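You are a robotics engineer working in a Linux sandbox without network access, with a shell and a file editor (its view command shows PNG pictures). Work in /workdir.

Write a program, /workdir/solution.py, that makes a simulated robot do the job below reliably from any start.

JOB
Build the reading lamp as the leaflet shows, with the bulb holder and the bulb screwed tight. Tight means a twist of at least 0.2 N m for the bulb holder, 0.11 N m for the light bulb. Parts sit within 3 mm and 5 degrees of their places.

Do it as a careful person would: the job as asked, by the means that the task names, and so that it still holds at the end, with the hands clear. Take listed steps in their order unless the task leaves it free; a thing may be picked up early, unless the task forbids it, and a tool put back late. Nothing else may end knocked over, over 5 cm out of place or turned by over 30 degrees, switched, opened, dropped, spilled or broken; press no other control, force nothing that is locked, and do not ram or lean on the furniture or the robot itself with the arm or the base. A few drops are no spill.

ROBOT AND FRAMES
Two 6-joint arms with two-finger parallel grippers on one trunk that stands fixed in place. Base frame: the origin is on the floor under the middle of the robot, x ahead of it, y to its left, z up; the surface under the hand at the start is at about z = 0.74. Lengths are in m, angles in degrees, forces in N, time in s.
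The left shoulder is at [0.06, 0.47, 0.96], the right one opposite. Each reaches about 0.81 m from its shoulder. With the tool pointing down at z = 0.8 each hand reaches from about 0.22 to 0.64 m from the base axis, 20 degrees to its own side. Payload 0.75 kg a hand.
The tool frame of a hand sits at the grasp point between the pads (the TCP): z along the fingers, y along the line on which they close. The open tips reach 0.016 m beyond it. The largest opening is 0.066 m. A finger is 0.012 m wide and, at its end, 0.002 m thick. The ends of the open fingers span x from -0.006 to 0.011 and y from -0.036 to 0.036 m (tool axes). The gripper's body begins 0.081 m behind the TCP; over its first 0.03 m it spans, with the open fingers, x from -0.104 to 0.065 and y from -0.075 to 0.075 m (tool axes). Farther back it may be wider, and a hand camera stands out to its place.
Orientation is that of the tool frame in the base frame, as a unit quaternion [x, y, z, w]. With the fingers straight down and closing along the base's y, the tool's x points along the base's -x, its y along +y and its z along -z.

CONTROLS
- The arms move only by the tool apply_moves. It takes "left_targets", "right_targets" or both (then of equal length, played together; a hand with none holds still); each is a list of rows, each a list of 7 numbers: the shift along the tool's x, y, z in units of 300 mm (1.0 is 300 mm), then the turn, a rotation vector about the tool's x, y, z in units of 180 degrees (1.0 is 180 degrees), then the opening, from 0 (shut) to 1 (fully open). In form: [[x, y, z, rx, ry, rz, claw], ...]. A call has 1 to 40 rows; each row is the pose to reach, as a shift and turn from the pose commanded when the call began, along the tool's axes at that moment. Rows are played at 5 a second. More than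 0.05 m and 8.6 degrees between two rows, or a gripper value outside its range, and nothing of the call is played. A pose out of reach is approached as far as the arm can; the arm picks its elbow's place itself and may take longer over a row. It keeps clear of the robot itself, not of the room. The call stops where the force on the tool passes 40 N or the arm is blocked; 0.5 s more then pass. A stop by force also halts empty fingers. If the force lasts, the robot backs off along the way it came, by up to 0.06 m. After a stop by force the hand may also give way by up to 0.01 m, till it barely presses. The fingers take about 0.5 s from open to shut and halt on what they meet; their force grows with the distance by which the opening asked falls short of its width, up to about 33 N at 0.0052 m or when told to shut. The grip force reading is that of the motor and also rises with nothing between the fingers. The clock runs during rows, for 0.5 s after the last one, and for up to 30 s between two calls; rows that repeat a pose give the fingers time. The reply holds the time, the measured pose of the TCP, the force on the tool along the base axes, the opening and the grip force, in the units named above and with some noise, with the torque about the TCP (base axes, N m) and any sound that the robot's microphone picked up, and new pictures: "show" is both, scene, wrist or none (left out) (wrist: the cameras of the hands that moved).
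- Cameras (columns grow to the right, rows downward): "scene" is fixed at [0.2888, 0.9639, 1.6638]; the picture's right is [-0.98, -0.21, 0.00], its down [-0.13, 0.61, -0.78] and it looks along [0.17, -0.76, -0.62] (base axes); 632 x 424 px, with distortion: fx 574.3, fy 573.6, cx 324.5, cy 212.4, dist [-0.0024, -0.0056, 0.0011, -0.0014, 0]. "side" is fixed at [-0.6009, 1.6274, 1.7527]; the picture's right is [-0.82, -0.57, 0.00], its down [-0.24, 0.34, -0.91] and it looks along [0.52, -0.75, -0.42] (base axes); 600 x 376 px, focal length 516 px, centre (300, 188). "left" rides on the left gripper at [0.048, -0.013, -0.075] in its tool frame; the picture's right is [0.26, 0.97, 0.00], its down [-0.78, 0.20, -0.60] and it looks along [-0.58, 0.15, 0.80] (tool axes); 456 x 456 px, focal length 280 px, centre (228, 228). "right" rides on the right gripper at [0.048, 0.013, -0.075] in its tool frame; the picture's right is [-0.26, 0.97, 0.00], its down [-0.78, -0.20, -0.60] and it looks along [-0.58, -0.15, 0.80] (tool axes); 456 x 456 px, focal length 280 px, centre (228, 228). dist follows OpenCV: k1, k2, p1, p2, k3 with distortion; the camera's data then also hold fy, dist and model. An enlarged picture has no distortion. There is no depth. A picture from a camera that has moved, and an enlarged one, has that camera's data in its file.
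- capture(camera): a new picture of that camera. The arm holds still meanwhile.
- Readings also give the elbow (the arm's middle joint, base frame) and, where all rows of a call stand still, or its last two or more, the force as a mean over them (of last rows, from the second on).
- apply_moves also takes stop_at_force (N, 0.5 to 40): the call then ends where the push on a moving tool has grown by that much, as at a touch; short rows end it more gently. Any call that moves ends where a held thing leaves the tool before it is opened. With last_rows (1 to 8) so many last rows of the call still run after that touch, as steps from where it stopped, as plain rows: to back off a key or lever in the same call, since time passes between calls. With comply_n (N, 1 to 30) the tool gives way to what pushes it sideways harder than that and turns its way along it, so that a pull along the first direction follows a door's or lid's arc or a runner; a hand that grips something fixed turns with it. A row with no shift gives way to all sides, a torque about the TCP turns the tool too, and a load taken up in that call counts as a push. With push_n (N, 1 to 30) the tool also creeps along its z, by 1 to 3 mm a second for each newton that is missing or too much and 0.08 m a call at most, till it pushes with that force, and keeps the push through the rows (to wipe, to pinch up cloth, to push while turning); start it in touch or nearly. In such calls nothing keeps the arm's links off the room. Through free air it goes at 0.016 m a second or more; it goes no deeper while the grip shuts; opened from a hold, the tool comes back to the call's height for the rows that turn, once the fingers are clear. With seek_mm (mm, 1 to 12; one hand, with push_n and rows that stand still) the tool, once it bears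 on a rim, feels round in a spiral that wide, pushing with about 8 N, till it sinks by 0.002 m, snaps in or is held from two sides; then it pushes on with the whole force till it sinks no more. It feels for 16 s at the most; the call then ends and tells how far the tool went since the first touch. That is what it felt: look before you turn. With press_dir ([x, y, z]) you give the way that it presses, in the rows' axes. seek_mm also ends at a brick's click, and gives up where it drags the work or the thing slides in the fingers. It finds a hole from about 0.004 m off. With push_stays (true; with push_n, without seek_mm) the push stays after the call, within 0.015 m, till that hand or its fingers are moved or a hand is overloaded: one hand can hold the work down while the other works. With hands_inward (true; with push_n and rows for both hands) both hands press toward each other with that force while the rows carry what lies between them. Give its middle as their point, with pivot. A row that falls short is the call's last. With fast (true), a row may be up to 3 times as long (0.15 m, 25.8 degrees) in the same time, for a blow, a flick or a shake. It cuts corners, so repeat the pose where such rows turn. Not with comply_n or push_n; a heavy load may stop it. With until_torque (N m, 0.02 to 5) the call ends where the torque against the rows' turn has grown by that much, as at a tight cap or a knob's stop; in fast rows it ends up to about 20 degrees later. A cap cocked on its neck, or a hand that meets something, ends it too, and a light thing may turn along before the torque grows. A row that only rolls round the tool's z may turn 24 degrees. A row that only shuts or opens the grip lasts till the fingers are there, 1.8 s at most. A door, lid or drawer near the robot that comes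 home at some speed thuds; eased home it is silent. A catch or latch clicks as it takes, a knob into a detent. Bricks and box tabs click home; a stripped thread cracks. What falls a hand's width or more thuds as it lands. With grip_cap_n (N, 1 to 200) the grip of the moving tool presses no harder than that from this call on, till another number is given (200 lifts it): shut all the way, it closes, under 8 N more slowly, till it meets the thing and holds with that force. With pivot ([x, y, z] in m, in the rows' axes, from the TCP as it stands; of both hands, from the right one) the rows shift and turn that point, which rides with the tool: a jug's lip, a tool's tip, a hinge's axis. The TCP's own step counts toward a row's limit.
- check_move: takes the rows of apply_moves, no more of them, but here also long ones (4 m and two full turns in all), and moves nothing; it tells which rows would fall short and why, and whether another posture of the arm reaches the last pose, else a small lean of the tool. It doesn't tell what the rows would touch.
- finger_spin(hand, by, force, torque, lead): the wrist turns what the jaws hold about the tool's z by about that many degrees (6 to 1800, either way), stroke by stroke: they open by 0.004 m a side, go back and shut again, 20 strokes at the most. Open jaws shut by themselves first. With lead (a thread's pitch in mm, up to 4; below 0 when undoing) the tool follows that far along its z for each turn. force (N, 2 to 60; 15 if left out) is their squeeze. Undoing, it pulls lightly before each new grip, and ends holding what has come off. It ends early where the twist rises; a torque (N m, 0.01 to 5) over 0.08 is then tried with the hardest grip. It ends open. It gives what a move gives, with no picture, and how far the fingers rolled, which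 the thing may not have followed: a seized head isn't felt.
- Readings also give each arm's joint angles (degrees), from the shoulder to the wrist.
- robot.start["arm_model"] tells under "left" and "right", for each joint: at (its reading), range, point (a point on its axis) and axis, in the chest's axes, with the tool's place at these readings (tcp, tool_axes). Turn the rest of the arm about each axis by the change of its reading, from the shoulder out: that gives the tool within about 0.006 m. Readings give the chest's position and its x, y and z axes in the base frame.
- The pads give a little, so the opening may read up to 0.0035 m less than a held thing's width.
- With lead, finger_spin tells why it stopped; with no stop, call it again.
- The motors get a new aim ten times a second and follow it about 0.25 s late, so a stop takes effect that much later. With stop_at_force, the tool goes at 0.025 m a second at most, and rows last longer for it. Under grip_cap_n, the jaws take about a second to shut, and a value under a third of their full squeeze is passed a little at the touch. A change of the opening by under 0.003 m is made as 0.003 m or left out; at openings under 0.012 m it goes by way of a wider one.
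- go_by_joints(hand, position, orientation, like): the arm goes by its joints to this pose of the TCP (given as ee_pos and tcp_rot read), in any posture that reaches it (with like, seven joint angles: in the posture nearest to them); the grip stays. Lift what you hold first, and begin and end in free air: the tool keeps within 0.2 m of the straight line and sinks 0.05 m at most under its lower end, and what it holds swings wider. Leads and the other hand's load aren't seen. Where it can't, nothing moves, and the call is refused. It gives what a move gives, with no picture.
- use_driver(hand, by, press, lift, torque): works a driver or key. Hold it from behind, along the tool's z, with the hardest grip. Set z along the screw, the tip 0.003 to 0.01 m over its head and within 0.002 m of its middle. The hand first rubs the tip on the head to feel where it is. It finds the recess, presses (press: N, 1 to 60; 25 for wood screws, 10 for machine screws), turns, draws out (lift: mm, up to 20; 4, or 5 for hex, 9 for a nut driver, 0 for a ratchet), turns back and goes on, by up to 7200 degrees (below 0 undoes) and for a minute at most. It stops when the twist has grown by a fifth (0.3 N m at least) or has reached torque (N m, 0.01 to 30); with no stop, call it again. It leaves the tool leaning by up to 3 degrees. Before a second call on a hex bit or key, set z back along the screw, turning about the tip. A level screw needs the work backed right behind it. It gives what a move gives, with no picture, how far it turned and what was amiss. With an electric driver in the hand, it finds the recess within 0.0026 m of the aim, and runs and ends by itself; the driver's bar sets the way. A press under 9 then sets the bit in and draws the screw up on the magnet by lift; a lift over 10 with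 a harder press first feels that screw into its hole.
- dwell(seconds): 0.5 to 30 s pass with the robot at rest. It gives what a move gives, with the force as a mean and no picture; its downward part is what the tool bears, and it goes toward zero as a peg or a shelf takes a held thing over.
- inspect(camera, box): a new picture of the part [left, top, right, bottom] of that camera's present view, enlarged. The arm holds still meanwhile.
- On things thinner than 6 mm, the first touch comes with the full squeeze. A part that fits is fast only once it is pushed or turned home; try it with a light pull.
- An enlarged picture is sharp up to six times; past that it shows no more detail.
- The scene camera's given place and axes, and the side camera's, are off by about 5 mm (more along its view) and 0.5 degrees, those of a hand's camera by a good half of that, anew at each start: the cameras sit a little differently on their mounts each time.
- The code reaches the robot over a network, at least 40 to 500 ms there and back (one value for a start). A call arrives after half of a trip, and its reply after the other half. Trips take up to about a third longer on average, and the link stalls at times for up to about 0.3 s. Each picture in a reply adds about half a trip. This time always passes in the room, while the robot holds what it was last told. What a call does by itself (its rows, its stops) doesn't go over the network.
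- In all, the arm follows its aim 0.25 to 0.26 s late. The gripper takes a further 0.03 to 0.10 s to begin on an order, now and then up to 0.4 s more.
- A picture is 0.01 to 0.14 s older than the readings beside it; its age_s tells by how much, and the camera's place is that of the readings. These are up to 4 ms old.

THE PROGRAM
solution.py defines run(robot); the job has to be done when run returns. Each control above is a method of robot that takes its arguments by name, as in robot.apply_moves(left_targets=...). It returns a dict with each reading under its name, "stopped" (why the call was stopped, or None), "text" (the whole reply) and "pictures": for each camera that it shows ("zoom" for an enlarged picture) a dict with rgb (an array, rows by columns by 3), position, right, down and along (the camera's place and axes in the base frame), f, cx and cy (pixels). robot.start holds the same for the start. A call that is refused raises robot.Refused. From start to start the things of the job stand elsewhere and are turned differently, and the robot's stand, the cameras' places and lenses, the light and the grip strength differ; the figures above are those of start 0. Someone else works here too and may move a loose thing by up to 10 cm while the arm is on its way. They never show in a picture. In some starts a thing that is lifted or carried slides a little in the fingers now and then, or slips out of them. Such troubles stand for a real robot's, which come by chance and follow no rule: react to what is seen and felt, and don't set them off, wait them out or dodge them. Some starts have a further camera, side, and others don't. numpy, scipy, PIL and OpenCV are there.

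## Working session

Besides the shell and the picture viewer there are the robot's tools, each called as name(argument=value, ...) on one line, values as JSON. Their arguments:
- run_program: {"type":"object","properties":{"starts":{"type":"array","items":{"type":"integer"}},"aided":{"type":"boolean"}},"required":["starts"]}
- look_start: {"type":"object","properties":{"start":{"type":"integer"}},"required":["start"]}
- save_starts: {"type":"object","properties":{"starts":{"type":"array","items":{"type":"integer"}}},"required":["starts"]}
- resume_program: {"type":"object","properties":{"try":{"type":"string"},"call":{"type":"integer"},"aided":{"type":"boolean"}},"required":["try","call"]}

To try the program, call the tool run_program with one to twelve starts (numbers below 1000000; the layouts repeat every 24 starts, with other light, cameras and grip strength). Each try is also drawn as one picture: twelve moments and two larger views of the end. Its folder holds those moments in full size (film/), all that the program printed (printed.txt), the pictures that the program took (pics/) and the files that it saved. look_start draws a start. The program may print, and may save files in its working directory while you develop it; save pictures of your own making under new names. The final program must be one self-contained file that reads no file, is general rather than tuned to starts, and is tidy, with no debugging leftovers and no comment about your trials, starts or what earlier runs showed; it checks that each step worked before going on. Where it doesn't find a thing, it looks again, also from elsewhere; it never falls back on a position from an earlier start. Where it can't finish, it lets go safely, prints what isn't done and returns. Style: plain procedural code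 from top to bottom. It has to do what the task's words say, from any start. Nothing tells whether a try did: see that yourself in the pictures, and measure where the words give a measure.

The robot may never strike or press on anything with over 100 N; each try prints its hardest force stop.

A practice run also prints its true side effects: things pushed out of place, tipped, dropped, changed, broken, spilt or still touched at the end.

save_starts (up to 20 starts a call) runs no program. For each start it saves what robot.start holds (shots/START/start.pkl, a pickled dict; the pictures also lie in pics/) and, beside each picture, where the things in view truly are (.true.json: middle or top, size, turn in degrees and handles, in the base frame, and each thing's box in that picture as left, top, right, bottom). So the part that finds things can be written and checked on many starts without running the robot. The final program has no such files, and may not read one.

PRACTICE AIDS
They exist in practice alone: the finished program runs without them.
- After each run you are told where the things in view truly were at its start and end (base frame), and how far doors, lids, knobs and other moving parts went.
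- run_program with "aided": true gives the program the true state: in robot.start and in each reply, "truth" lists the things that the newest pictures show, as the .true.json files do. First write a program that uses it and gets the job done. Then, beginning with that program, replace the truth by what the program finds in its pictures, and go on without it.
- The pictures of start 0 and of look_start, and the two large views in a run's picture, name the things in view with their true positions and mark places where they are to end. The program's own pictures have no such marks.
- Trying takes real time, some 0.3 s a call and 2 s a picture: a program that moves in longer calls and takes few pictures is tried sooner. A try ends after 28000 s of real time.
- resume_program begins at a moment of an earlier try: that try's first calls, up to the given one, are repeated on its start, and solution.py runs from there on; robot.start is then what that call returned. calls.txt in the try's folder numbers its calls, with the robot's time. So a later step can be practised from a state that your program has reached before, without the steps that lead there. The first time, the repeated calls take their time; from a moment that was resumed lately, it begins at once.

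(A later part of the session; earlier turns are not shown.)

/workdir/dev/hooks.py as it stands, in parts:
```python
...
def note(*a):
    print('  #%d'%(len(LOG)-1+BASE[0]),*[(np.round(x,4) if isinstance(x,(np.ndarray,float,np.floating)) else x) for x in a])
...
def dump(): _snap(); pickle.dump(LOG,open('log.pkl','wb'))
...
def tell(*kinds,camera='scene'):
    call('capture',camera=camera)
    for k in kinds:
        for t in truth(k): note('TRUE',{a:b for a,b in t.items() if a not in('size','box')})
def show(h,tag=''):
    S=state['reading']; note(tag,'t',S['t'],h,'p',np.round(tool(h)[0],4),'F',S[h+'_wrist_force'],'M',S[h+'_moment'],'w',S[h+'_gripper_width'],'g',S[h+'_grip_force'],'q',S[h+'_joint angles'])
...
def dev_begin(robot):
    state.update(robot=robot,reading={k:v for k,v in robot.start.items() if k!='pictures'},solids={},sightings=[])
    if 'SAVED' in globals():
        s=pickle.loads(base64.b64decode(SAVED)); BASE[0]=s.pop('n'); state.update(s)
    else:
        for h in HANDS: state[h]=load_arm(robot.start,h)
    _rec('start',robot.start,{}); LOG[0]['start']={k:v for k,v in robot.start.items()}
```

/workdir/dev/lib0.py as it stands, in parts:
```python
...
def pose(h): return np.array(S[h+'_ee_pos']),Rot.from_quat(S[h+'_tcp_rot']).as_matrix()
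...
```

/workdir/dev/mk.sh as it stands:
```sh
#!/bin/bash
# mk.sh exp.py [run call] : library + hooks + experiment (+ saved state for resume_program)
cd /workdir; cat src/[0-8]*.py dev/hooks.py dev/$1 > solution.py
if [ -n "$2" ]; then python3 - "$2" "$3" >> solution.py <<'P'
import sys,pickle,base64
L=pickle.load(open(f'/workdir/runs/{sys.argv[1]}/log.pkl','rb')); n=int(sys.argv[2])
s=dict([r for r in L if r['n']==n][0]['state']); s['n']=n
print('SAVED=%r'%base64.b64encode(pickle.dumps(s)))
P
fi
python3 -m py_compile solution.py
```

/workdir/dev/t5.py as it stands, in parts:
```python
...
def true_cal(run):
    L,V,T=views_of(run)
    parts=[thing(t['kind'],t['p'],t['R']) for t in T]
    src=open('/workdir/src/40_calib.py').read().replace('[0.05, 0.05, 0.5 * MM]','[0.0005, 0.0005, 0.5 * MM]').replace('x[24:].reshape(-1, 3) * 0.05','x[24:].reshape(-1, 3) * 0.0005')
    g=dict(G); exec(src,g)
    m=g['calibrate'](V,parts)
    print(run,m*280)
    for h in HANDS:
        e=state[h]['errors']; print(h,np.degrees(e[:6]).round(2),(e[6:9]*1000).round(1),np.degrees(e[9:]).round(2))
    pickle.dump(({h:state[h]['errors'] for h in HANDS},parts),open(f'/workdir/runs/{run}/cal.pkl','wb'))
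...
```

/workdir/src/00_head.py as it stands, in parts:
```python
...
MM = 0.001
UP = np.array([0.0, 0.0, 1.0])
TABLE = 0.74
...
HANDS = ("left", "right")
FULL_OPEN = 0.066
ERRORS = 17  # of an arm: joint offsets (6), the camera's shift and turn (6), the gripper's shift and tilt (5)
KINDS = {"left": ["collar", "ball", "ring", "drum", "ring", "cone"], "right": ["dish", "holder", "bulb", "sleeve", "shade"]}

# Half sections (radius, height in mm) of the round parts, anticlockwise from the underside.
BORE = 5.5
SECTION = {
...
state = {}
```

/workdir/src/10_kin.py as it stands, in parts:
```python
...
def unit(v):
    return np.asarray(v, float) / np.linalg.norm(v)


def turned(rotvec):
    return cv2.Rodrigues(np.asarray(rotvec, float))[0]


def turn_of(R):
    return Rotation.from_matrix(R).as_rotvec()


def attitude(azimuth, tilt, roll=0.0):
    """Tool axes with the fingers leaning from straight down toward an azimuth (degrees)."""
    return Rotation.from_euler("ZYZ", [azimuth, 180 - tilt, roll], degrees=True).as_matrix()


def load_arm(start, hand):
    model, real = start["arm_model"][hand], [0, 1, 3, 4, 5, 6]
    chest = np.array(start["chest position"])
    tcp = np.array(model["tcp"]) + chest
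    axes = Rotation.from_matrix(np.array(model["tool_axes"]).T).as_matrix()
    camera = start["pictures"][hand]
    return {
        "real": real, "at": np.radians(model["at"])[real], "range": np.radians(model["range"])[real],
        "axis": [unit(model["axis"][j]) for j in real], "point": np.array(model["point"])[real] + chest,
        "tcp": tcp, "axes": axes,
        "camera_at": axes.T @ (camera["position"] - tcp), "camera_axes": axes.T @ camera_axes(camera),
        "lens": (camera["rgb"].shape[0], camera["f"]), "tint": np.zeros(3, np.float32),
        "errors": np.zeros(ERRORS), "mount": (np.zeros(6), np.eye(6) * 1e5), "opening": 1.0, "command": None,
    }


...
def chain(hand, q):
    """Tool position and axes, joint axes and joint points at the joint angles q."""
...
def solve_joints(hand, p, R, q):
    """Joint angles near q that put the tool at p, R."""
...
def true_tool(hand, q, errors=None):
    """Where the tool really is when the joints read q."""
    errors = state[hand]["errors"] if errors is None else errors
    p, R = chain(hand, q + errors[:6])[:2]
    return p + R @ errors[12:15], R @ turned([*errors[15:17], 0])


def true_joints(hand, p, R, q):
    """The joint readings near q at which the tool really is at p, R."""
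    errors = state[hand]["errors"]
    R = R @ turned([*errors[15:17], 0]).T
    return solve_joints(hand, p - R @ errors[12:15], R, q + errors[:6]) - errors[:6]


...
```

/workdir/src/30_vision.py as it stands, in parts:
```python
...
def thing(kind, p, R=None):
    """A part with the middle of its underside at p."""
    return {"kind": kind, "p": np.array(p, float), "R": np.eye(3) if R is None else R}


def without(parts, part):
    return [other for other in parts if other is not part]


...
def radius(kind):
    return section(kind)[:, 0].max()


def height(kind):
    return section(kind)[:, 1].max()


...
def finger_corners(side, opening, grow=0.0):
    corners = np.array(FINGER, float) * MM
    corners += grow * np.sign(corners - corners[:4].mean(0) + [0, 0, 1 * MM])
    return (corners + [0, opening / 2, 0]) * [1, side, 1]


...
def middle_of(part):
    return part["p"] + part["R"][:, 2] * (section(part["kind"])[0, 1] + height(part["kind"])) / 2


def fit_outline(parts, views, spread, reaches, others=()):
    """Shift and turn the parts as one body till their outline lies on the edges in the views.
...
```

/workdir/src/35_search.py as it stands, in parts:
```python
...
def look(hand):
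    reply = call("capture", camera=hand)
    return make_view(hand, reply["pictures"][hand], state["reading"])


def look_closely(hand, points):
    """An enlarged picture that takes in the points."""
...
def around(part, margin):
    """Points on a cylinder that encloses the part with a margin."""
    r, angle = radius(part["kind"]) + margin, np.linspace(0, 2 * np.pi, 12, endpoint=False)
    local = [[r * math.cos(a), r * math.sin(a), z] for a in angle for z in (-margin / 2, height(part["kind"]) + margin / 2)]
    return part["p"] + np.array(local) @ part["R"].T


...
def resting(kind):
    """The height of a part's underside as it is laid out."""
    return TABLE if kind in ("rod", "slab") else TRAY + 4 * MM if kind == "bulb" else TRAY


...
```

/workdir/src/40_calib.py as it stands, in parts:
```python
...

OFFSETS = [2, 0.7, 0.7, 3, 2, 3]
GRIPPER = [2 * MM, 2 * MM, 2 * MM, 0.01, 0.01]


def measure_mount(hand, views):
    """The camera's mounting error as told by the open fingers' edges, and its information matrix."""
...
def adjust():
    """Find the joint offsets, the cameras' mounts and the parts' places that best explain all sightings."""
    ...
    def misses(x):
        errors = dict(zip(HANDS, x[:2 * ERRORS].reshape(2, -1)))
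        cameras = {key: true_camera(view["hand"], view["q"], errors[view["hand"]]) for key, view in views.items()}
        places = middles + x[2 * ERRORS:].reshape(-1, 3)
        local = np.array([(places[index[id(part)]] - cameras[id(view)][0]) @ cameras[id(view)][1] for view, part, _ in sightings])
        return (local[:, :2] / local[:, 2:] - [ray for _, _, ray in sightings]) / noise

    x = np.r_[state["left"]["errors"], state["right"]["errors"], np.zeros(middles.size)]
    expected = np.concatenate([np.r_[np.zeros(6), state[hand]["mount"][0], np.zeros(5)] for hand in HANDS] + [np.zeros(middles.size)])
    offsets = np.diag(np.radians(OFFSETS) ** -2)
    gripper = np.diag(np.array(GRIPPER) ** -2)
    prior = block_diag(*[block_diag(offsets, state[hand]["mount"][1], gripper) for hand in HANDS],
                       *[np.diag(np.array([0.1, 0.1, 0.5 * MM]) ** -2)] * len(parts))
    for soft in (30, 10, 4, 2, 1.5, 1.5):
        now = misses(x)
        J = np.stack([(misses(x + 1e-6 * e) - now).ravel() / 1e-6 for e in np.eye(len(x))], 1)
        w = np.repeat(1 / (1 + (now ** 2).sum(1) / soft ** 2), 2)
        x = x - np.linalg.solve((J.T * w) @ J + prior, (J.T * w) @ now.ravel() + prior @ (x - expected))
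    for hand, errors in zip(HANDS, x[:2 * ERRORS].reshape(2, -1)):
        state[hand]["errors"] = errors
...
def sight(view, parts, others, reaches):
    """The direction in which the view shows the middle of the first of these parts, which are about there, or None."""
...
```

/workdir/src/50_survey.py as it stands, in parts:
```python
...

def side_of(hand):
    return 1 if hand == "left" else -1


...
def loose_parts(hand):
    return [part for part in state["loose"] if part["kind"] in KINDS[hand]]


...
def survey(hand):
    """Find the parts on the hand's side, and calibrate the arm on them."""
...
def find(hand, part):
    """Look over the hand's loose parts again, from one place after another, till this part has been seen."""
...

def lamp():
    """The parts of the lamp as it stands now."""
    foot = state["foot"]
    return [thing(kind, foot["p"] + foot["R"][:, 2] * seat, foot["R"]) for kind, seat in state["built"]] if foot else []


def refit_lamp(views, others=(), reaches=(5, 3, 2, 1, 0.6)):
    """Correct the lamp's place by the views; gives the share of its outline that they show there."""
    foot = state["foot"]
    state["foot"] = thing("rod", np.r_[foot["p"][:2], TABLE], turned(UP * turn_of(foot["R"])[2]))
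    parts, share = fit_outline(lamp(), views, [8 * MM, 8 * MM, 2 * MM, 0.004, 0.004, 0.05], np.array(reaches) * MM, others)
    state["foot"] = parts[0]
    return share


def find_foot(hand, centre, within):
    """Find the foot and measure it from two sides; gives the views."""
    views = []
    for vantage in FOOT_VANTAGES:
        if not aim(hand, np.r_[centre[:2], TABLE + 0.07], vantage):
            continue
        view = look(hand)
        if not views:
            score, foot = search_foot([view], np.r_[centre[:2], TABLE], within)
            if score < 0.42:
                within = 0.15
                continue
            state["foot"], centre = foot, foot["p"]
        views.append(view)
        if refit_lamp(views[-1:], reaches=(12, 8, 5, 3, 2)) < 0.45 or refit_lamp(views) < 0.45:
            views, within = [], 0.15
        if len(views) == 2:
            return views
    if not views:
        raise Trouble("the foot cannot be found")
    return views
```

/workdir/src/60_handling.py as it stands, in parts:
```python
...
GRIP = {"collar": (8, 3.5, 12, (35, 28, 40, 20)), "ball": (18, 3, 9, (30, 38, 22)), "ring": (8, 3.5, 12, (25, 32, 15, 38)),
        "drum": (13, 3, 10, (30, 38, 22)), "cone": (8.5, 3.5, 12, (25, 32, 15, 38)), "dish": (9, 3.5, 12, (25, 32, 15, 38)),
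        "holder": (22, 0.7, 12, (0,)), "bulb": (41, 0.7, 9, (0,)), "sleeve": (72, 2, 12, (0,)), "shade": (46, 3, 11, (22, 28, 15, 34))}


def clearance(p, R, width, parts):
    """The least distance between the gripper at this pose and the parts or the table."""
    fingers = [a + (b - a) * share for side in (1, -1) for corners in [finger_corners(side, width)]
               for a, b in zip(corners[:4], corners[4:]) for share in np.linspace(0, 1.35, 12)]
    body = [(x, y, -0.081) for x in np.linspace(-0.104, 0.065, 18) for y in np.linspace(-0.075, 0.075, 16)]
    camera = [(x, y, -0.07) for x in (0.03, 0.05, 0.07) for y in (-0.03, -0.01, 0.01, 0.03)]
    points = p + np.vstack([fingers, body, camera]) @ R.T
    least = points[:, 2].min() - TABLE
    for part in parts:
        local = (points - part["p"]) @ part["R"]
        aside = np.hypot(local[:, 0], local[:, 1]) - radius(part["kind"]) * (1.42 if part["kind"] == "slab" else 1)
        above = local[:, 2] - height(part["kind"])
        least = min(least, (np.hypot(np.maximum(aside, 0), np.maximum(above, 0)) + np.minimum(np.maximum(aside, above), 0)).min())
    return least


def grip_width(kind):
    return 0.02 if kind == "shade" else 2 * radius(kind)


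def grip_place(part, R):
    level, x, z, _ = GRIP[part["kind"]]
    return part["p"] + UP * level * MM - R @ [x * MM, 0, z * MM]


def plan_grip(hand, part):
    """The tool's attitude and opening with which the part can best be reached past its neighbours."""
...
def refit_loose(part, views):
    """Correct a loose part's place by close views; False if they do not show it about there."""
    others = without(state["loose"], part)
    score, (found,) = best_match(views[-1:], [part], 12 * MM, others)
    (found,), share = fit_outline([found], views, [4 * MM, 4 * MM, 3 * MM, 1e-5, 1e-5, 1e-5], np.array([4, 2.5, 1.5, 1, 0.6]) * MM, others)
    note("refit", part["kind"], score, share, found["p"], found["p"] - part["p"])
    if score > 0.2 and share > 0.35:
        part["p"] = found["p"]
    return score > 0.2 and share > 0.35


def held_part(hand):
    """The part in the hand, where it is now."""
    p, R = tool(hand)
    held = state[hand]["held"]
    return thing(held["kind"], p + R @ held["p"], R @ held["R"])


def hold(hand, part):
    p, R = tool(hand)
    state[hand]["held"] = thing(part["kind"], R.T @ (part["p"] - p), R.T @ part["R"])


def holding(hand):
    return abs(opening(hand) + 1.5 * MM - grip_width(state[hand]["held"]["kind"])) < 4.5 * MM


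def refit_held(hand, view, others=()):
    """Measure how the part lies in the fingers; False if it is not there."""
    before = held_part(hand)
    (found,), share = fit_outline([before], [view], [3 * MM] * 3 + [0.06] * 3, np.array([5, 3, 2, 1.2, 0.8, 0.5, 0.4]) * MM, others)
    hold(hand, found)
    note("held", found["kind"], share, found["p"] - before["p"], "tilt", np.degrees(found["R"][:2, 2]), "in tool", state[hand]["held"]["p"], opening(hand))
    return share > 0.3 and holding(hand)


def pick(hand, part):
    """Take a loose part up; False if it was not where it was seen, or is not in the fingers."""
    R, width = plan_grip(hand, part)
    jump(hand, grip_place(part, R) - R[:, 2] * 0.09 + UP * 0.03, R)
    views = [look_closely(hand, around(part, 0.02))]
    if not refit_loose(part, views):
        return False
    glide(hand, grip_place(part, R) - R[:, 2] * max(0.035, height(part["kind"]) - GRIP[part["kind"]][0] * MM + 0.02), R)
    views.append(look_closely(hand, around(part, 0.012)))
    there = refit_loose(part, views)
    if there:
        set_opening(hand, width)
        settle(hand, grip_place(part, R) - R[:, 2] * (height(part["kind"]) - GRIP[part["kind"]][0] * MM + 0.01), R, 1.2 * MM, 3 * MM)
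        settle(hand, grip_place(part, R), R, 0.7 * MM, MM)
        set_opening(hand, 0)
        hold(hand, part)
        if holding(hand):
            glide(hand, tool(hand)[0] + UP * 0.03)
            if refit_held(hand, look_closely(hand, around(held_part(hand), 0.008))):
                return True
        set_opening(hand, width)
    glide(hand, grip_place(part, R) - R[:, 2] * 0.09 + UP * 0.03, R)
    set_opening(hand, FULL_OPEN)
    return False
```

```bash
cd /workdir; cp -r src src_v1; python3 - <<'E'
p='src/00_head.py'; s=open(p).read()
s=s.replace('''ERRORS = 17  # of an arm: joint offsets (6), the camera's shift and turn (6), the gripper's shift and tilt (5)
''','''ERRORS = 15  # of an arm: joint offsets (6), the camera's shift and turn (6), the gripper's shift (3)
''')
s=s.replace('''
# Half sections''','''
# The leaflet's order, and the height of each part's underside above the table (mm).
STEPS = [("collar", 30), ("ball", 42.1), ("ring", 78.3), ("drum", 88.4), ("ring", 112.6), ("cone", 122.8), ("dish", 151),
         ("holder", 155), ("bulb", 175.5), ("sleeve", 155), ("shade", 251)]

# Half sections''')
open(p,'w').write(s)
p='src/10_kin.py'; s=open(p).read()
s=s.replace("return p + R @ errors[12:15], R @ turned([*errors[15:17], 0])","return p + R @ errors[12:], R")
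s=s.replace('''    R = R @ turned([*errors[15:17], 0]).T
''','').replace("errors[12:15]","errors[12:]")
s=s.replace('"opening": 1.0, "command": None,','"opening": 1.0, "command": None, "held": None,')
open(p,'w').write(s)
p='src/40_calib.py'; s=open(p).read()
s=s.replace('''OFFSETS = [2, 0.7, 0.7, 3, 2, 3]
GRIPPER = [2 * MM, 2 * MM, 2 * MM, 0.01, 0.01]


''','')
s=s.replace('np.zeros(5)] for hand','np.zeros(3)] for hand')
s=s.replace('''    offsets = np.diag(np.radians(OFFSETS) ** -2)
    gripper = np.diag(np.array(GRIPPER) ** -2)
''','''    offsets, gripper = np.diag(np.radians([2, 0.7, 0.7, 3, 2, 3]) ** -2), np.eye(3) / (1.2 * MM) ** 2
''')
open(p,'w').write(s)
E
cat > src/20_motion.py <<'E'


# ---------------------------------------------------------------- moving

class Trouble(Exception):
    """A step that cannot be finished as planned."""


# Half width of each joint's friction band (the shoulder's grows with its load), and the joints' stiffness (N m/rad).
FRICTION = np.radians([0.17, 1.2, 0.42, 0.15, 0.22, 0.2])
STIFFNESS = np.array([140, 190, 210, 30, 40, 14])


def call(name, **arguments):
    reply = getattr(state["robot"], name)(**arguments)
    state["reading"].update({key: value for key, value in reply.items() if key != "pictures"})
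    return reply


def joints(hand):
    """The joint angles as read, refined by the finer reading of the tool's pose."""
    reading = state["reading"]
    coarse = np.radians(reading[hand + "_joint angles"])[state[hand]["real"]]
    R = Rotation.from_quat(reading[hand + "_tcp_rot"]).as_matrix()
    return solve_joints(hand, np.array(reading[hand + "_ee_pos"]), R, coarse)


def tool(hand):
    return true_tool(hand, joints(hand))


def opening(hand):
    return state["reading"][hand + "_gripper_width"]


def bearing(hand, p):
    """The azimuth of p as seen from the hand's shoulder."""
    away = np.asarray(p) - state[hand]["point"][1]
    return math.degrees(math.atan2(away[1], away[0]))


def heading(azimuth):
    return np.array([math.cos(math.radians(azimuth)), math.sin(math.radians(azimuth)), 0])


def posture(hand, p, R):
    """Joint readings that put the tool at p, R with the elbow up, or None if that is out of easy reach."""
    arm = state[hand]
    wrist = p - 0.2 * R[:, 2]
    if np.linalg.norm(wrist - arm["point"][1]) > 0.594:
        return None
    for pitch in (70, -30):
        q = np.radians([bearing(hand, wrist) * arm["axis"][0][2], 20, 85, 0, pitch, 0])
        _, R0, axes, _ = chain(hand, q)
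        q[5] = turn_of(R @ R0.T) @ axes[5]
        q = (true_joints(hand, p, R, q) + np.pi) % (2 * np.pi) - np.pi
        inside = (q > arm["range"][:, 0] + 0.07).all() and (q < arm["range"][:, 1] - 0.07).all()
        if inside and abs(q[3]) < np.radians(100) and np.linalg.norm(true_tool(hand, q)[0] - p) < MM:
            return q
    return None


def sag_and_friction(hand, q):
    """What to add to the command against gravity, and against friction in the way of motion."""
    p, R, axes, points = chain(hand, q)
    weights = [((points[1] + points[2]) / 2, 7.8), ((points[2] + points[4]) / 2, 7.8), (p - 0.13 * R[:, 2], 8.8)]
    shoulder, elbow = (sum(np.cross(at - points[j], -weight * UP) @ axes[j] for at, weight in weights[j - 1:]) for j in (1, 2))
    return -np.radians([0, 0.19 * shoulder, 0.09 * elbow, 0, 0, 0]), FRICTION * [1, 0.45 + 0.07 * abs(shoulder), 1, 1, 1, 1]


def holding_at(hand, q, push=0.0):
    """The joint command that keeps the arm at q, pressing down with a force (N)."""
    p, _, axes, points = chain(hand, q)
    return q + sag_and_friction(hand, q)[0] - np.cross(axes, p - points) @ UP * push / STIFFNESS


def heed(hand, reply):
    """After a stop the robot holds the hand where it is."""
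    if reply["stopped"]:
        state[hand]["command"] = chain(hand, holding_at(hand, joints(hand)))[:2]
        raise Trouble(f"the {hand} arm {reply['stopped']}")


def play(hand, commands):
    """Send joint commands as rows, and keep track of the commanded pose."""
    arm = state[hand]
    for first in range(0, len(commands), 40):
        p0, R0 = arm["command"]
        poses = [chain(hand, q)[:2] for q in commands[first:first + 40]]
        rows = [np.r_[R0.T @ (p - p0) / 0.3, turn_of(R0.T @ R) / np.pi, arm["opening"]].tolist() for p, R in poses]
        reply = call("apply_moves", **{hand + "_targets": rows})
        arm["command"] = poses[-1]
        heed(hand, reply)


def swing_to(hand, q):
    """Go through free air by the joints; this also makes the commanded pose known exactly."""
    p, R = chain(hand, holding_at(hand, q))[:2]
    reply = call("go_by_joints", hand=hand, position=p.tolist(), orientation=Rotation.from_matrix(R).as_quat().tolist(),
                 like=np.insert(np.degrees(q), 2, 0).tolist())
    state[hand]["command"] = p, R
    heed(hand, reply)


def glide(hand, p, R=None, step=0.012):
    """Go along a straight line, leading each moving joint by its friction and easing off at the end."""
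    path = [joints(hand)]
    p0, R0 = true_tool(hand, path[0])
    turn = np.zeros(3) if R is None else turn_of(R @ R0.T)
    count = math.ceil(1.57 * max(np.linalg.norm(p - p0) / step, np.degrees(np.linalg.norm(turn)) / 4.5)) + 1
    for share in 0.5 - 0.5 * np.cos(np.pi * np.arange(1, count + 1) / count):
        path.append(true_joints(hand, p0 + (p - p0) * share, turned(turn * share) @ R0, path[-1]))
    commands = []
    for i in range(1, count + 1):
        sag, friction = sag_and_friction(hand, path[i])
        way = np.clip((path[min(count, i + 2)] - path[max(0, i - 3)]) / np.radians(0.06), -1, 1)
        commands.append(path[i] + sag + friction * way)
    play(hand, commands + commands[-1:] * 2 + [path[-1] + sag])


def settle(hand, p, R, across=0.5 * MM, along=1.2 * MM, tries=6):
    """Glide to p, R until the hand is there within the given distances, sideways and in height."""
    for _ in range(tries):
        miss = tool(hand)[0] - p
        if math.hypot(miss[0], miss[1]) < across and abs(miss[2]) < along and np.linalg.norm(turn_of(R @ tool(hand)[1].T)) < 0.02:
            return
        glide(hand, p, R)


def turn_about(hand, q, pivot, axis, degrees, lead=0.0, push=0.0):
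    """Turn the hand from q about a line, going along it by the lead for each turn; gives the new q."""
    p, R = true_tool(hand, q)
    commands = []
    for share in np.linspace(0, degrees / 360, math.ceil(abs(degrees) / 8) + 1):
        turn = turned(axis * share * 2 * np.pi)
        q = true_joints(hand, pivot + turn @ (p - pivot) + axis * lead * share, turn @ R, q)
        commands.append(holding_at(hand, q, push))
    play(hand, commands)
    return q


def set_opening(hand, width):
    arm = state[hand]
    arm["opening"] = float(np.clip(width / FULL_OPEN, 0, 1))
    heed(hand, call("apply_moves", **{hand + "_targets": [[0, 0, 0, 0, 0, 0, arm["opening"]]] * 3}))
E
cat > src/45_travel.py <<'E'


# ---------------------------------------------------------------- keeping clear

def lamp():
    """The parts of the lamp as it stands now."""
    foot = state["foot"]
    return [thing(kind, foot["p"] + foot["R"][:, 2] * seat, foot["R"]) for kind, seat in state["built"]] if foot else []


def on_axis(level):
    return state["foot"]["p"] + state["foot"]["R"][:, 2] * level


def level_of(part):
    """The height of a part's underside along the lamp."""
    return (part["p"] - state["foot"]["p"]) @ state["foot"]["R"][:, 2]


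def clearance(p, R, width, parts, held=None):
    """The least distance between the gripper at this pose, with what it holds, and the parts or the table."""
    fingers = [a + (b - a) * share for side in (1, -1) for corners in [finger_corners(side, width)]
               for a, b in zip(corners[:4], corners[4:]) for share in np.linspace(0, 1.35, 12)]
    body = [(x, y, -0.081) for x in np.linspace(-0.104, 0.065, 18) for y in np.linspace(-0.075, 0.075, 16)]
    camera = [(x, y, -0.07) for x in (0.03, 0.05, 0.07) for y in (-0.03, -0.01, 0.01, 0.03)]
    points = p + np.vstack([fingers, body, camera, around(held, 0) if held else np.zeros((0, 3))]) @ R.T
    least = points[:, 2].min() - TABLE
    for part in parts:
        local = (points - part["p"]) @ part["R"]
        aside = np.hypot(local[:, 0], local[:, 1]) - radius(part["kind"]) * (1.42 if part["kind"] == "slab" else 1)
        above = np.maximum(local[:, 2] - height(part["kind"]), -local[:, 2])
        least = min(least, (np.hypot(np.maximum(aside, 0), np.maximum(above, 0)) + np.minimum(np.maximum(aside, above), 0)).min())
    return least


def way_is_clear(hand, stops):
    """Whether the hand passes everything no closer than it begins or ends, when it goes through these postures."""
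    parts = state["loose"] + lamp()
    room = [clearance(*true_tool(hand, a + (b - a) * share), opening(hand), parts, state[hand]["held"])
            for a, b in zip(stops, stops[1:]) for share in np.linspace(0, 1, 25)]
    return min(room) > min(0.03, 0.7 * room[0], 0.7 * room[-1])


def high_above(hand, q):
    """A posture well above everything, on the same bearing as q."""
    p, R = true_tool(hand, q)
    shoulder = state[hand]["point"][1] * (1 - UP)
    for reach in (1, 0.9, 0.8, 0.7, 0.6):
        high = posture(hand, shoulder + (p * (1 - UP) - shoulder) * reach + UP * max(p[2], 1.12), R)
        if high is not None:
            return high
    return q


def jump(hand, p, R):
    """Go to a pose in free air, by way of higher postures where something is in the way."""
    start, end = joints(hand), posture(hand, np.asarray(p, float), R)
    if end is None:
        raise Trouble(f"the {hand} hand cannot reach {np.round(p, 3)}")
    over = [high_above(hand, start), high_above(hand, end)]
    for stops in ([end], [over[0], end], [over[1], end], [*over, end]):
        if way_is_clear(hand, [start, *stops]):
            for q in stops:
                swing_to(hand, q)
            return
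    raise Trouble(f"the {hand} hand has no clear way to {np.round(p, 3)}")


def rise(hand, level):
    """Lift the tool to this height, drawing it toward the shoulder where it would be out of reach."""
    at, R = tool(hand)
    for pull in np.arange(0, 0.2, 0.02):
        high = at * (1 - UP) + UP * level - heading(bearing(hand, at)) * pull
        if level > at[2] and posture(hand, high, R) is not None:
            return glide(hand, high, step=0.02)


def side_of(hand):
    return 1 if hand == "left" else -1


def park(hand):
    p = np.array([0.3, 0.38 * side_of(hand), 1.08])
    jump(hand, p, attitude(bearing(hand, p), 10))
E
python3 - <<'E'
p='/workdir/src/50_survey.py'; s=open(p).read()
a=s.index('def side_of'); b=s.index('def aim'); s=s[:a]+s[b:]
a=s.index('def lamp()'); b=s.index('def find_foot')
s=s[:a]+'''def refit_lamp(views, others=(), reaches=(5, 3, 2, 1, 0.6)):
    """Correct the lamp's place by the views, if they show it; gives the share of its outline that they show."""
    before, top = state["foot"], state["built"][-1][1]
    state["foot"] = thing("rod", on_axis(top) - UP * top, turned(UP * turn_of(before["R"])[2]))
    parts, share = fit_outline(lamp()[::-1], views, [8 * MM, 8 * MM, 3 * MM, 0.006, 0.006, 0.05], np.array(reaches) * MM, others)
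    state["foot"] = parts[-1] if share > 0.3 else before
    return share


'''+s[b:]
open(p,'w').write(s)
p='/workdir/src/60_handling.py'; s=open(p).read()
a=s.index('def clearance'); b=s.index('def grip_width'); s=s[:a]+s[b:]
s=s.replace('"sleeve": (72, 2, 12, (0,))','"sleeve": (62, 3, 12, (0,))')
s=s.replace('''def grip_place(part, R):
    level, x, z, _ = GRIP[part["kind"]]
    return part["p"] + UP * level * MM - R @ [x * MM, 0, z * MM]''','''def grip_place(part, R):
    level, x, z, _ = GRIP[part["kind"]]
    return part["p"] + part["R"][:, 2] * level * MM - R @ [x * MM, 0, z * MM]''')
s=s.replace('[4 * MM, 4 * MM, 3 * MM, 1e-5, 1e-5, 1e-5], np.array([4, 2.5','[4 * MM, 4 * MM, 4 * MM, 1e-5, 1e-5, 1e-5], np.array([4, 2.5')
s=s[:s.index('def holding')]+'''def holding(hand):
    return abs(opening(hand) + 1.5 * MM - grip_width(state[hand]["held"]["kind"])) < 4.5 * MM


def refit_held(hand, view, others=()):
    """Measure how the part lies in the fingers."""
    before = held_part(hand)
    (found,), share = fit_outline([before], [view], [3 * MM] * 3 + [0.06] * 3, np.array([5, 3, 2, 1.2, 0.8, 0.5, 0.4]) * MM, others)
    note("held", found["kind"], share, found["p"] - before["p"], "tilt", np.degrees(found["R"][:2, 2]), opening(hand))
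    if share < 0.25 or not holding(hand):
        raise Trouble(f"the {found['kind']} does not lie in the fingers")
    hold(hand, found)


def pick(hand, part):
    """Take a loose part up, measuring its place on the way down and again in the fingers."""
    R, width = plan_grip(hand, part)
    stands_out = height(part["kind"]) - GRIP[part["kind"]][0] * MM
    jump(hand, grip_place(part, R) - R[:, 2] * 0.09 + UP * 0.03, R)
    views = [look_closely(hand, around(part, 0.02))]
    refit_loose(part, views)
    glide(hand, grip_place(part, R) - R[:, 2] * max(0.035, stands_out + 0.02), R)
    views.append(look_closely(hand, around(part, 0.012)))
    refit_loose(part, views)
    set_opening(hand, width)
    settle(hand, grip_place(part, R) - R[:, 2] * (stands_out + 0.01), R, 1.2 * MM, 3 * MM)
    settle(hand, grip_place(part, R), R, 0.7 * MM, MM)
    set_opening(hand, 0)
    hold(hand, part)
    state["loose"] = without(state["loose"], part)
    if not holding(hand):
        raise Trouble(f"the fingers missed the {part['kind']}")
    glide(hand, tool(hand)[0] + UP * 0.03)
    refit_held(hand, look_closely(hand, around(held_part(hand), 0.008)))


def let_go(hand):
    """Open the fingers and draw them back."""
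    state[hand]["held"] = None
    set_opening(hand, FULL_OPEN)
    p, R = tool(hand)
    glide(hand, p - R[:, 2] * 0.03)
'''
s=s.replace('''    """Correct a loose part's place by close views; False if they do not show it about there."""''','''    """Correct a loose part's place by close views."""''')
s=s.replace('''    if score > 0.2 and share > 0.35:
        part["p"] = found["p"]
    return score > 0.2 and share > 0.35
''','''    if score < 0.15 or share < 0.3:
        raise Trouble(f"the {part['kind']} is no longer where it was seen")
    part["p"] = found["p"]
''')
open(p,'w').write(s)
E
cat > src/70_build.py <<'E'


# ---------------------------------------------------------------- the foot

WORK_PLACE = np.array([0.3, -0.08, TABLE])


def rod_grip(p):
    """The right hand's pose that holds the rod of a foot standing at p."""
    R = attitude(bearing("right", p), 65)
    return np.r_[p[:2], TABLE + 0.068] + R[:, 2] * 0.006, R


def slide_foot():
    """Take the rod low down and draw the foot over the table toward the work place."""
    p, R = rod_grip(state["foot"]["p"])
    jump("right", p - R[:, 2] * 0.1 + UP * 0.12, R)
    glide("right", p - R[:, 2] * 0.08, R)
    if refit_lamp([look("right")]) < 0.4:
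        raise Trouble("the foot is no longer where it was seen")
    start = state["foot"]["p"]
    settle("right", *rod_grip(start), 1.5 * MM, 3 * MM)
    set_opening("right", 0)
    if not 4 * MM < opening("right") < 12 * MM:
        raise Trouble("the fingers missed the rod")
    p, R = rod_grip(WORK_PLACE + unit(WORK_PLACE - start) * 8 * MM)
    glide("right", p, R, step=0.009)
    glide("right", tool("right")[0] * (1 - UP) + p * UP)


def fetch_foot():
    """Bring the foot, which is too heavy to lift, to where both hands reach it from above; gives views of it there."""
    centre, within = np.array([0.52, -0.05, TABLE]), 0.15
    for _ in range(7):
        views = find_foot("right", centre, within)
        if np.linalg.norm(state["foot"]["p"] - WORK_PLACE) < 0.025:
            return views
        try:
            slide_foot()
            within = 0.025
        except Trouble as trouble:
            print(f"Again, as {trouble}.")
            within = 0.15
        centre, R = tool("right")
        set_opening("right", FULL_OPEN)
        glide("right", centre - R[:, 2] * 0.07)
        glide("right", tool("right")[0] + UP * 0.13)
        state["foot"] = thing("rod", np.r_[centre[:2], TABLE])
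    raise Trouble("the foot could not be brought within reach")


def link_arms(views):
    """Bring both arms into one frame by their views of the foot."""
    foot = thing("rod", np.r_[state["foot"]["p"][:2], TABLE])
    for hand_views, parts in views:
        state["sightings"] += [(view, foot, ray) for view in hand_views for ray in [sight(view, parts, [], (2 * MM, MM))] if ray is not None]
    adjust()
    state["foot"]["p"] = foot["p"]


# ---------------------------------------------------------------- setting parts on the lamp

# Sideways offsets to try, one after another, where a part does not go in.
NUDGES = np.array([(0, 0, 0), (0, 0, 0), (1, 0, 0), (-1, 0, 0), (0, 1, 0), (0, -1, 0)]) * 1.3 * MM


def tool_for(hand, p):
    """The tool's pose that holds the part upright with its underside at p, the fingers leaning away from the shoulder."""
    held, axis = state[hand]["held"], state["foot"]["R"][:, 2]
    up = held["R"][:, 2]
    across = unit(np.array([0, 1, 0]) - up * up[1])
    wanted = unit(np.cross(axis, heading(bearing(hand, state["foot"]["p"]))))
    R = np.c_[axis, wanted, np.cross(axis, wanted)] @ np.c_[up, across, np.cross(up, across)].T
    return p - R @ held["p"], R


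def carry(hand, level, back, aside):
    """Carry the held part to a height beside the lamp's axis, and see from there that the lamp is in its place."""
    azimuth = bearing(hand, state["foot"]["p"])
    p, R = tool_for(hand, on_axis(level) - heading(azimuth) * back + heading(azimuth + 90 * side_of(hand)) * aside)
    rise(hand, tool(hand)[0][2] + 0.87 - held_part(hand)["p"][2])
    jump(hand, p, R)
    view = look(hand)
    refit_held(hand, view)
    share = refit_lamp([view], [held_part(hand)], (8, 5, 3, 2, 1, 0.6))
    note("lamp", share, on_axis(level))
    return view


def sight_over(hand, level, views=()):
    """Measure the held part and the lamp under it in one close picture."""
    top = thing("dish", on_axis(level - 0.03))
    view = look_closely(hand, np.vstack([around(held_part(hand), 0.005), around(top, 0), on_axis(level)]))
    refit_held(hand, view)
    share = refit_lamp([*views, view], [held_part(hand)], (3, 2, 1, 0.6))
    note("lamp", share, on_axis(level), np.degrees(state["foot"]["R"][:2, 2]))


def insert(hand, entry, depth):
    """Bring the held part over the level at which it meets the lamp, and lower it by the depth that it should go in."""
    for nudge in NUDGES:
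        glide(hand, *tool_for(hand, on_axis(entry + 0.012)))
        sight_over(hand, entry)
        settle(hand, *tool_for(hand, on_axis(entry + 0.004) + nudge))
        glide(hand, *tool_for(hand, on_axis(entry - depth - 0.002) + nudge), step=0.004)
        note("in", entry - level_of(held_part(hand)), depth)
        if level_of(held_part(hand)) < entry - depth / 2:
            return
    raise Trouble(f"the {state[hand]['held']['kind']} does not go on")


def withdraw(hand):
    """Let go of the part on the lamp and lift the hand clear of it."""
    top = max(part["p"][2] + height(part["kind"]) for part in [*lamp(), held_part(hand)])
    let_go(hand)
    p, R = tool(hand)
    glide(hand, p * (1 - UP) + UP * max(top + 0.045, p[2]) - R[:, 2] * (1 - UP) * 0.04, step=0.02)


def thread_on(hand, seat):
    """Slip the held part over the rod, and lower it as far as the gripper can follow."""
    kind, tip = state[hand]["held"]["kind"], height("rod")
    view = carry(hand, tip + 0.05, 0.05, 0)
    glide(hand, *tool_for(hand, on_axis(tip + 0.035)))
    sight_over(hand, tip, [view])
    insert(hand, tip, 0.013)
    level = seat + 0.001
    while clearance(*tool_for(hand, on_axis(level)), grip_width(kind), lamp()[:1]) < 0.006 and level < tip - 0.02:
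        level += 0.002
    glide(hand, *tool_for(hand, on_axis(level)), step=0.006)
    note("down", level - seat, level_of(held_part(hand)) - level)
    withdraw(hand)


def set_sleeve(hand, seat):
    """Lower the sleeve over the bulb into the dish."""
    top = level_of(lamp()[-1]) + height("bulb")
    carry(hand, top + 0.02, 0.02, 0.07)
    glide(hand, *tool_for(hand, on_axis(top + 0.015)))
    sight_over(hand, top)
    settle(hand, *tool_for(hand, on_axis(top + 0.008)), 1.5 * MM, 3 * MM)
    insert(hand, seat + 0.01, 0.01)
    withdraw(hand)


def set_shade(hand, seat):
    """Set the shade on the sleeve."""
    carry(hand, seat + 0.03, 0.02, 0.13)
    glide(hand, *tool_for(hand, on_axis(seat + 0.025)))
    refit_held(hand, look(hand))
    settle(hand, *tool_for(hand, on_axis(seat + 0.012)))
    glide(hand, *tool_for(hand, on_axis(seat - 0.012)), step=0.004)
    note("shade", level_of(held_part(hand)))
    withdraw(hand)


# ---------------------------------------------------------------- screwing

# For each screwed part: the level at which it meets the lamp, how far it slips in before the thread
# takes, the thread's pitch (mm), the twist that counts as tight and the twist to aim for (N m).
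THREAD = {"holder": (167, 7, 1.25, 0.2, 0.3), "bulb": (189, 5.5, 2.5, 0.11, 0.18)}
STROKE = 115
PUSH = 12


def regrip(hand):
    """Let go of the part being screwed, turn the hand back, and take the part again by its middle."""
    part, axis = held_part(hand), -state["foot"]["R"][:, 2]
    play(hand, [holding_at(hand, joints(hand))] * 2)
    set_opening(hand, grip_width(part["kind"]) + 0.016)
    for share in (0.5, 1):
        turn_about(hand, joints(hand), middle_of(part), axis, (-STROKE - math.degrees(joints(hand)[5])) * share)
    view = look_closely(hand, around(part, 0.012))
    (found,), share = fit_outline([part], [view], [3 * MM, 3 * MM, 1.5 * MM, 0.02, 0.02, 0.02], np.array([6, 4, 3, 2, 1.2, 0.8, 0.5]) * MM)
    note("regrip", share, found["p"], found["p"] - part["p"], np.degrees(found["R"][:2, 2]))
    if share < 0.25:
        raise Trouble(f"the {part['kind']} does not stand on its thread")
    found = thing(part["kind"], middle_of(found) + axis * height(part["kind"]) / 2, state["foot"]["R"])
    state["foot"]["p"] = state["foot"]["p"] + (found["p"] - on_axis(level_of(found)))
    R = turned(np.cross(tool(hand)[1][:, 2], axis)) @ tool(hand)[1]
    settle(hand, grip_place(found, R), R)
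    set_opening(hand, 0)
    hold(hand, found)
    if not holding(hand):
        raise Trouble(f"the fingers missed the {part['kind']}")


def stroke(hand, readings):
    """Turn the part on till the wrist is at its end or the twist has risen; gives the highest twist met."""
    _, _, pitch, _, aim_for = THREAD[state[hand]["held"]["kind"]]
    q, pivot, axis = joints(hand), middle_of(held_part(hand)), -state["foot"]["R"][:, 2]
    twists, loaded = [0.0], 0
    while math.degrees(q[5]) < STROKE and loaded < 9 and np.mean(twists[-3:]) < aim_for:
        q = turn_about(hand, q, pivot, axis, 5 if twists[-1] > 0.07 or loaded > 1 else 16, pitch * MM, PUSH)
        readings.append(state["reading"][hand + "_moment"][2])
        twists.append(readings[-1] - np.median(readings[:30]))
        loaded = loaded + 1 if np.mean(twists[-2:]) > 0.07 else 0
    note("stroke", np.round(twists, 2), tool(hand)[0] - true_tool(hand, q)[0])
    return max(np.convolve(twists, np.ones(3) / 3))


def screw_on(hand, seat):
    """Set the held part on its thread and turn it, stroke by stroke, till it is tight."""
    kind = state[hand]["held"]["kind"]
    entry, slip, _, tight, aim_for = THREAD[kind]
    view = carry(hand, entry * MM + 0.04, 0.0, 0.04)
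    glide(hand, *tool_for(hand, on_axis(entry * MM + 0.03)))
    sight_over(hand, entry * MM, [view])
    insert(hand, entry * MM, slip * MM)
    readings, peaks = [], []
    for _ in range(14):
        peaks.append(stroke(hand, readings))
        if peaks[-1] >= aim_for or sum(peak > 0.6 * tight for peak in peaks) >= 4:
            break
        regrip(hand)
    play(hand, [holding_at(hand, joints(hand))] * 2)
    note("screwed", kind, np.round(peaks, 2), np.median(readings[:30]), level_of(held_part(hand)) - seat)
    withdraw(hand)
    if max(peaks) < tight:
        raise Trouble(f"the {kind} does not get tight")
E
cat > dev/e22.py <<'E'
def build(kind,seat):
    hand='left' if kind in KINDS['left'] else 'right'
    for _ in range(5):
        part=[p for p in state['loose'] if p['kind']==kind][0]
        try:
            find(hand,part); pick(hand,part)
            {'holder':screw_on,'bulb':screw_on,'sleeve':set_sleeve,'shade':set_shade}.get(kind,thread_on)(hand,seat)
            state['built'].append((kind,seat)); look(hand); tell(kind,'rod')
            return
        except Trouble as e:
            note('AGAIN',e)
            if state[hand]['held']:
                if holding(hand): raise
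                part['p']=np.r_[held_part(hand)['p'][:2],resting(kind)]; state['loose'].append(part); note('DROP at',held_part(hand)['p'])
                call('dwell',seconds=2); tell(kind)
            let_go(hand); rise(hand,.95)
    raise Trouble('gave up')
def run(robot):
    dev_begin(robot)
    try:
        if 'foot' not in state:
            state.update(loose=[],sightings=[],foot=None,built=[('rod',0),('slab',0)])
            for h in HANDS: park(h)
            for h in HANDS:
                survey(h); note(h,np.percentile(state['dbg']*280,[50,90]),np.degrees(state[h]['errors'][:6]).round(2),state[h]['errors'][12:],len(loose_parts(h))); park(h)
            seen=[(fetch_foot(),lamp())]; note('foot',state['foot']['p']); park('right')
            seen.append((find_foot('left',state['foot']['p'],.05),lamp())); note('foot',state['foot']['p'])
            link_arms(seen)
        for kind,seat in STEPS[len(state['built'])-2:]:
            if kind=='dish': park('left')
            note('=====',kind); build(kind,seat*MM)
        park('right'); print('DONE')
    except Trouble as e: print('TROUBLE',e)
    except Exception: traceback.print_exc()
    finally: dump()
E
dev/mk.sh e22.py
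```

```text
(no output)
```

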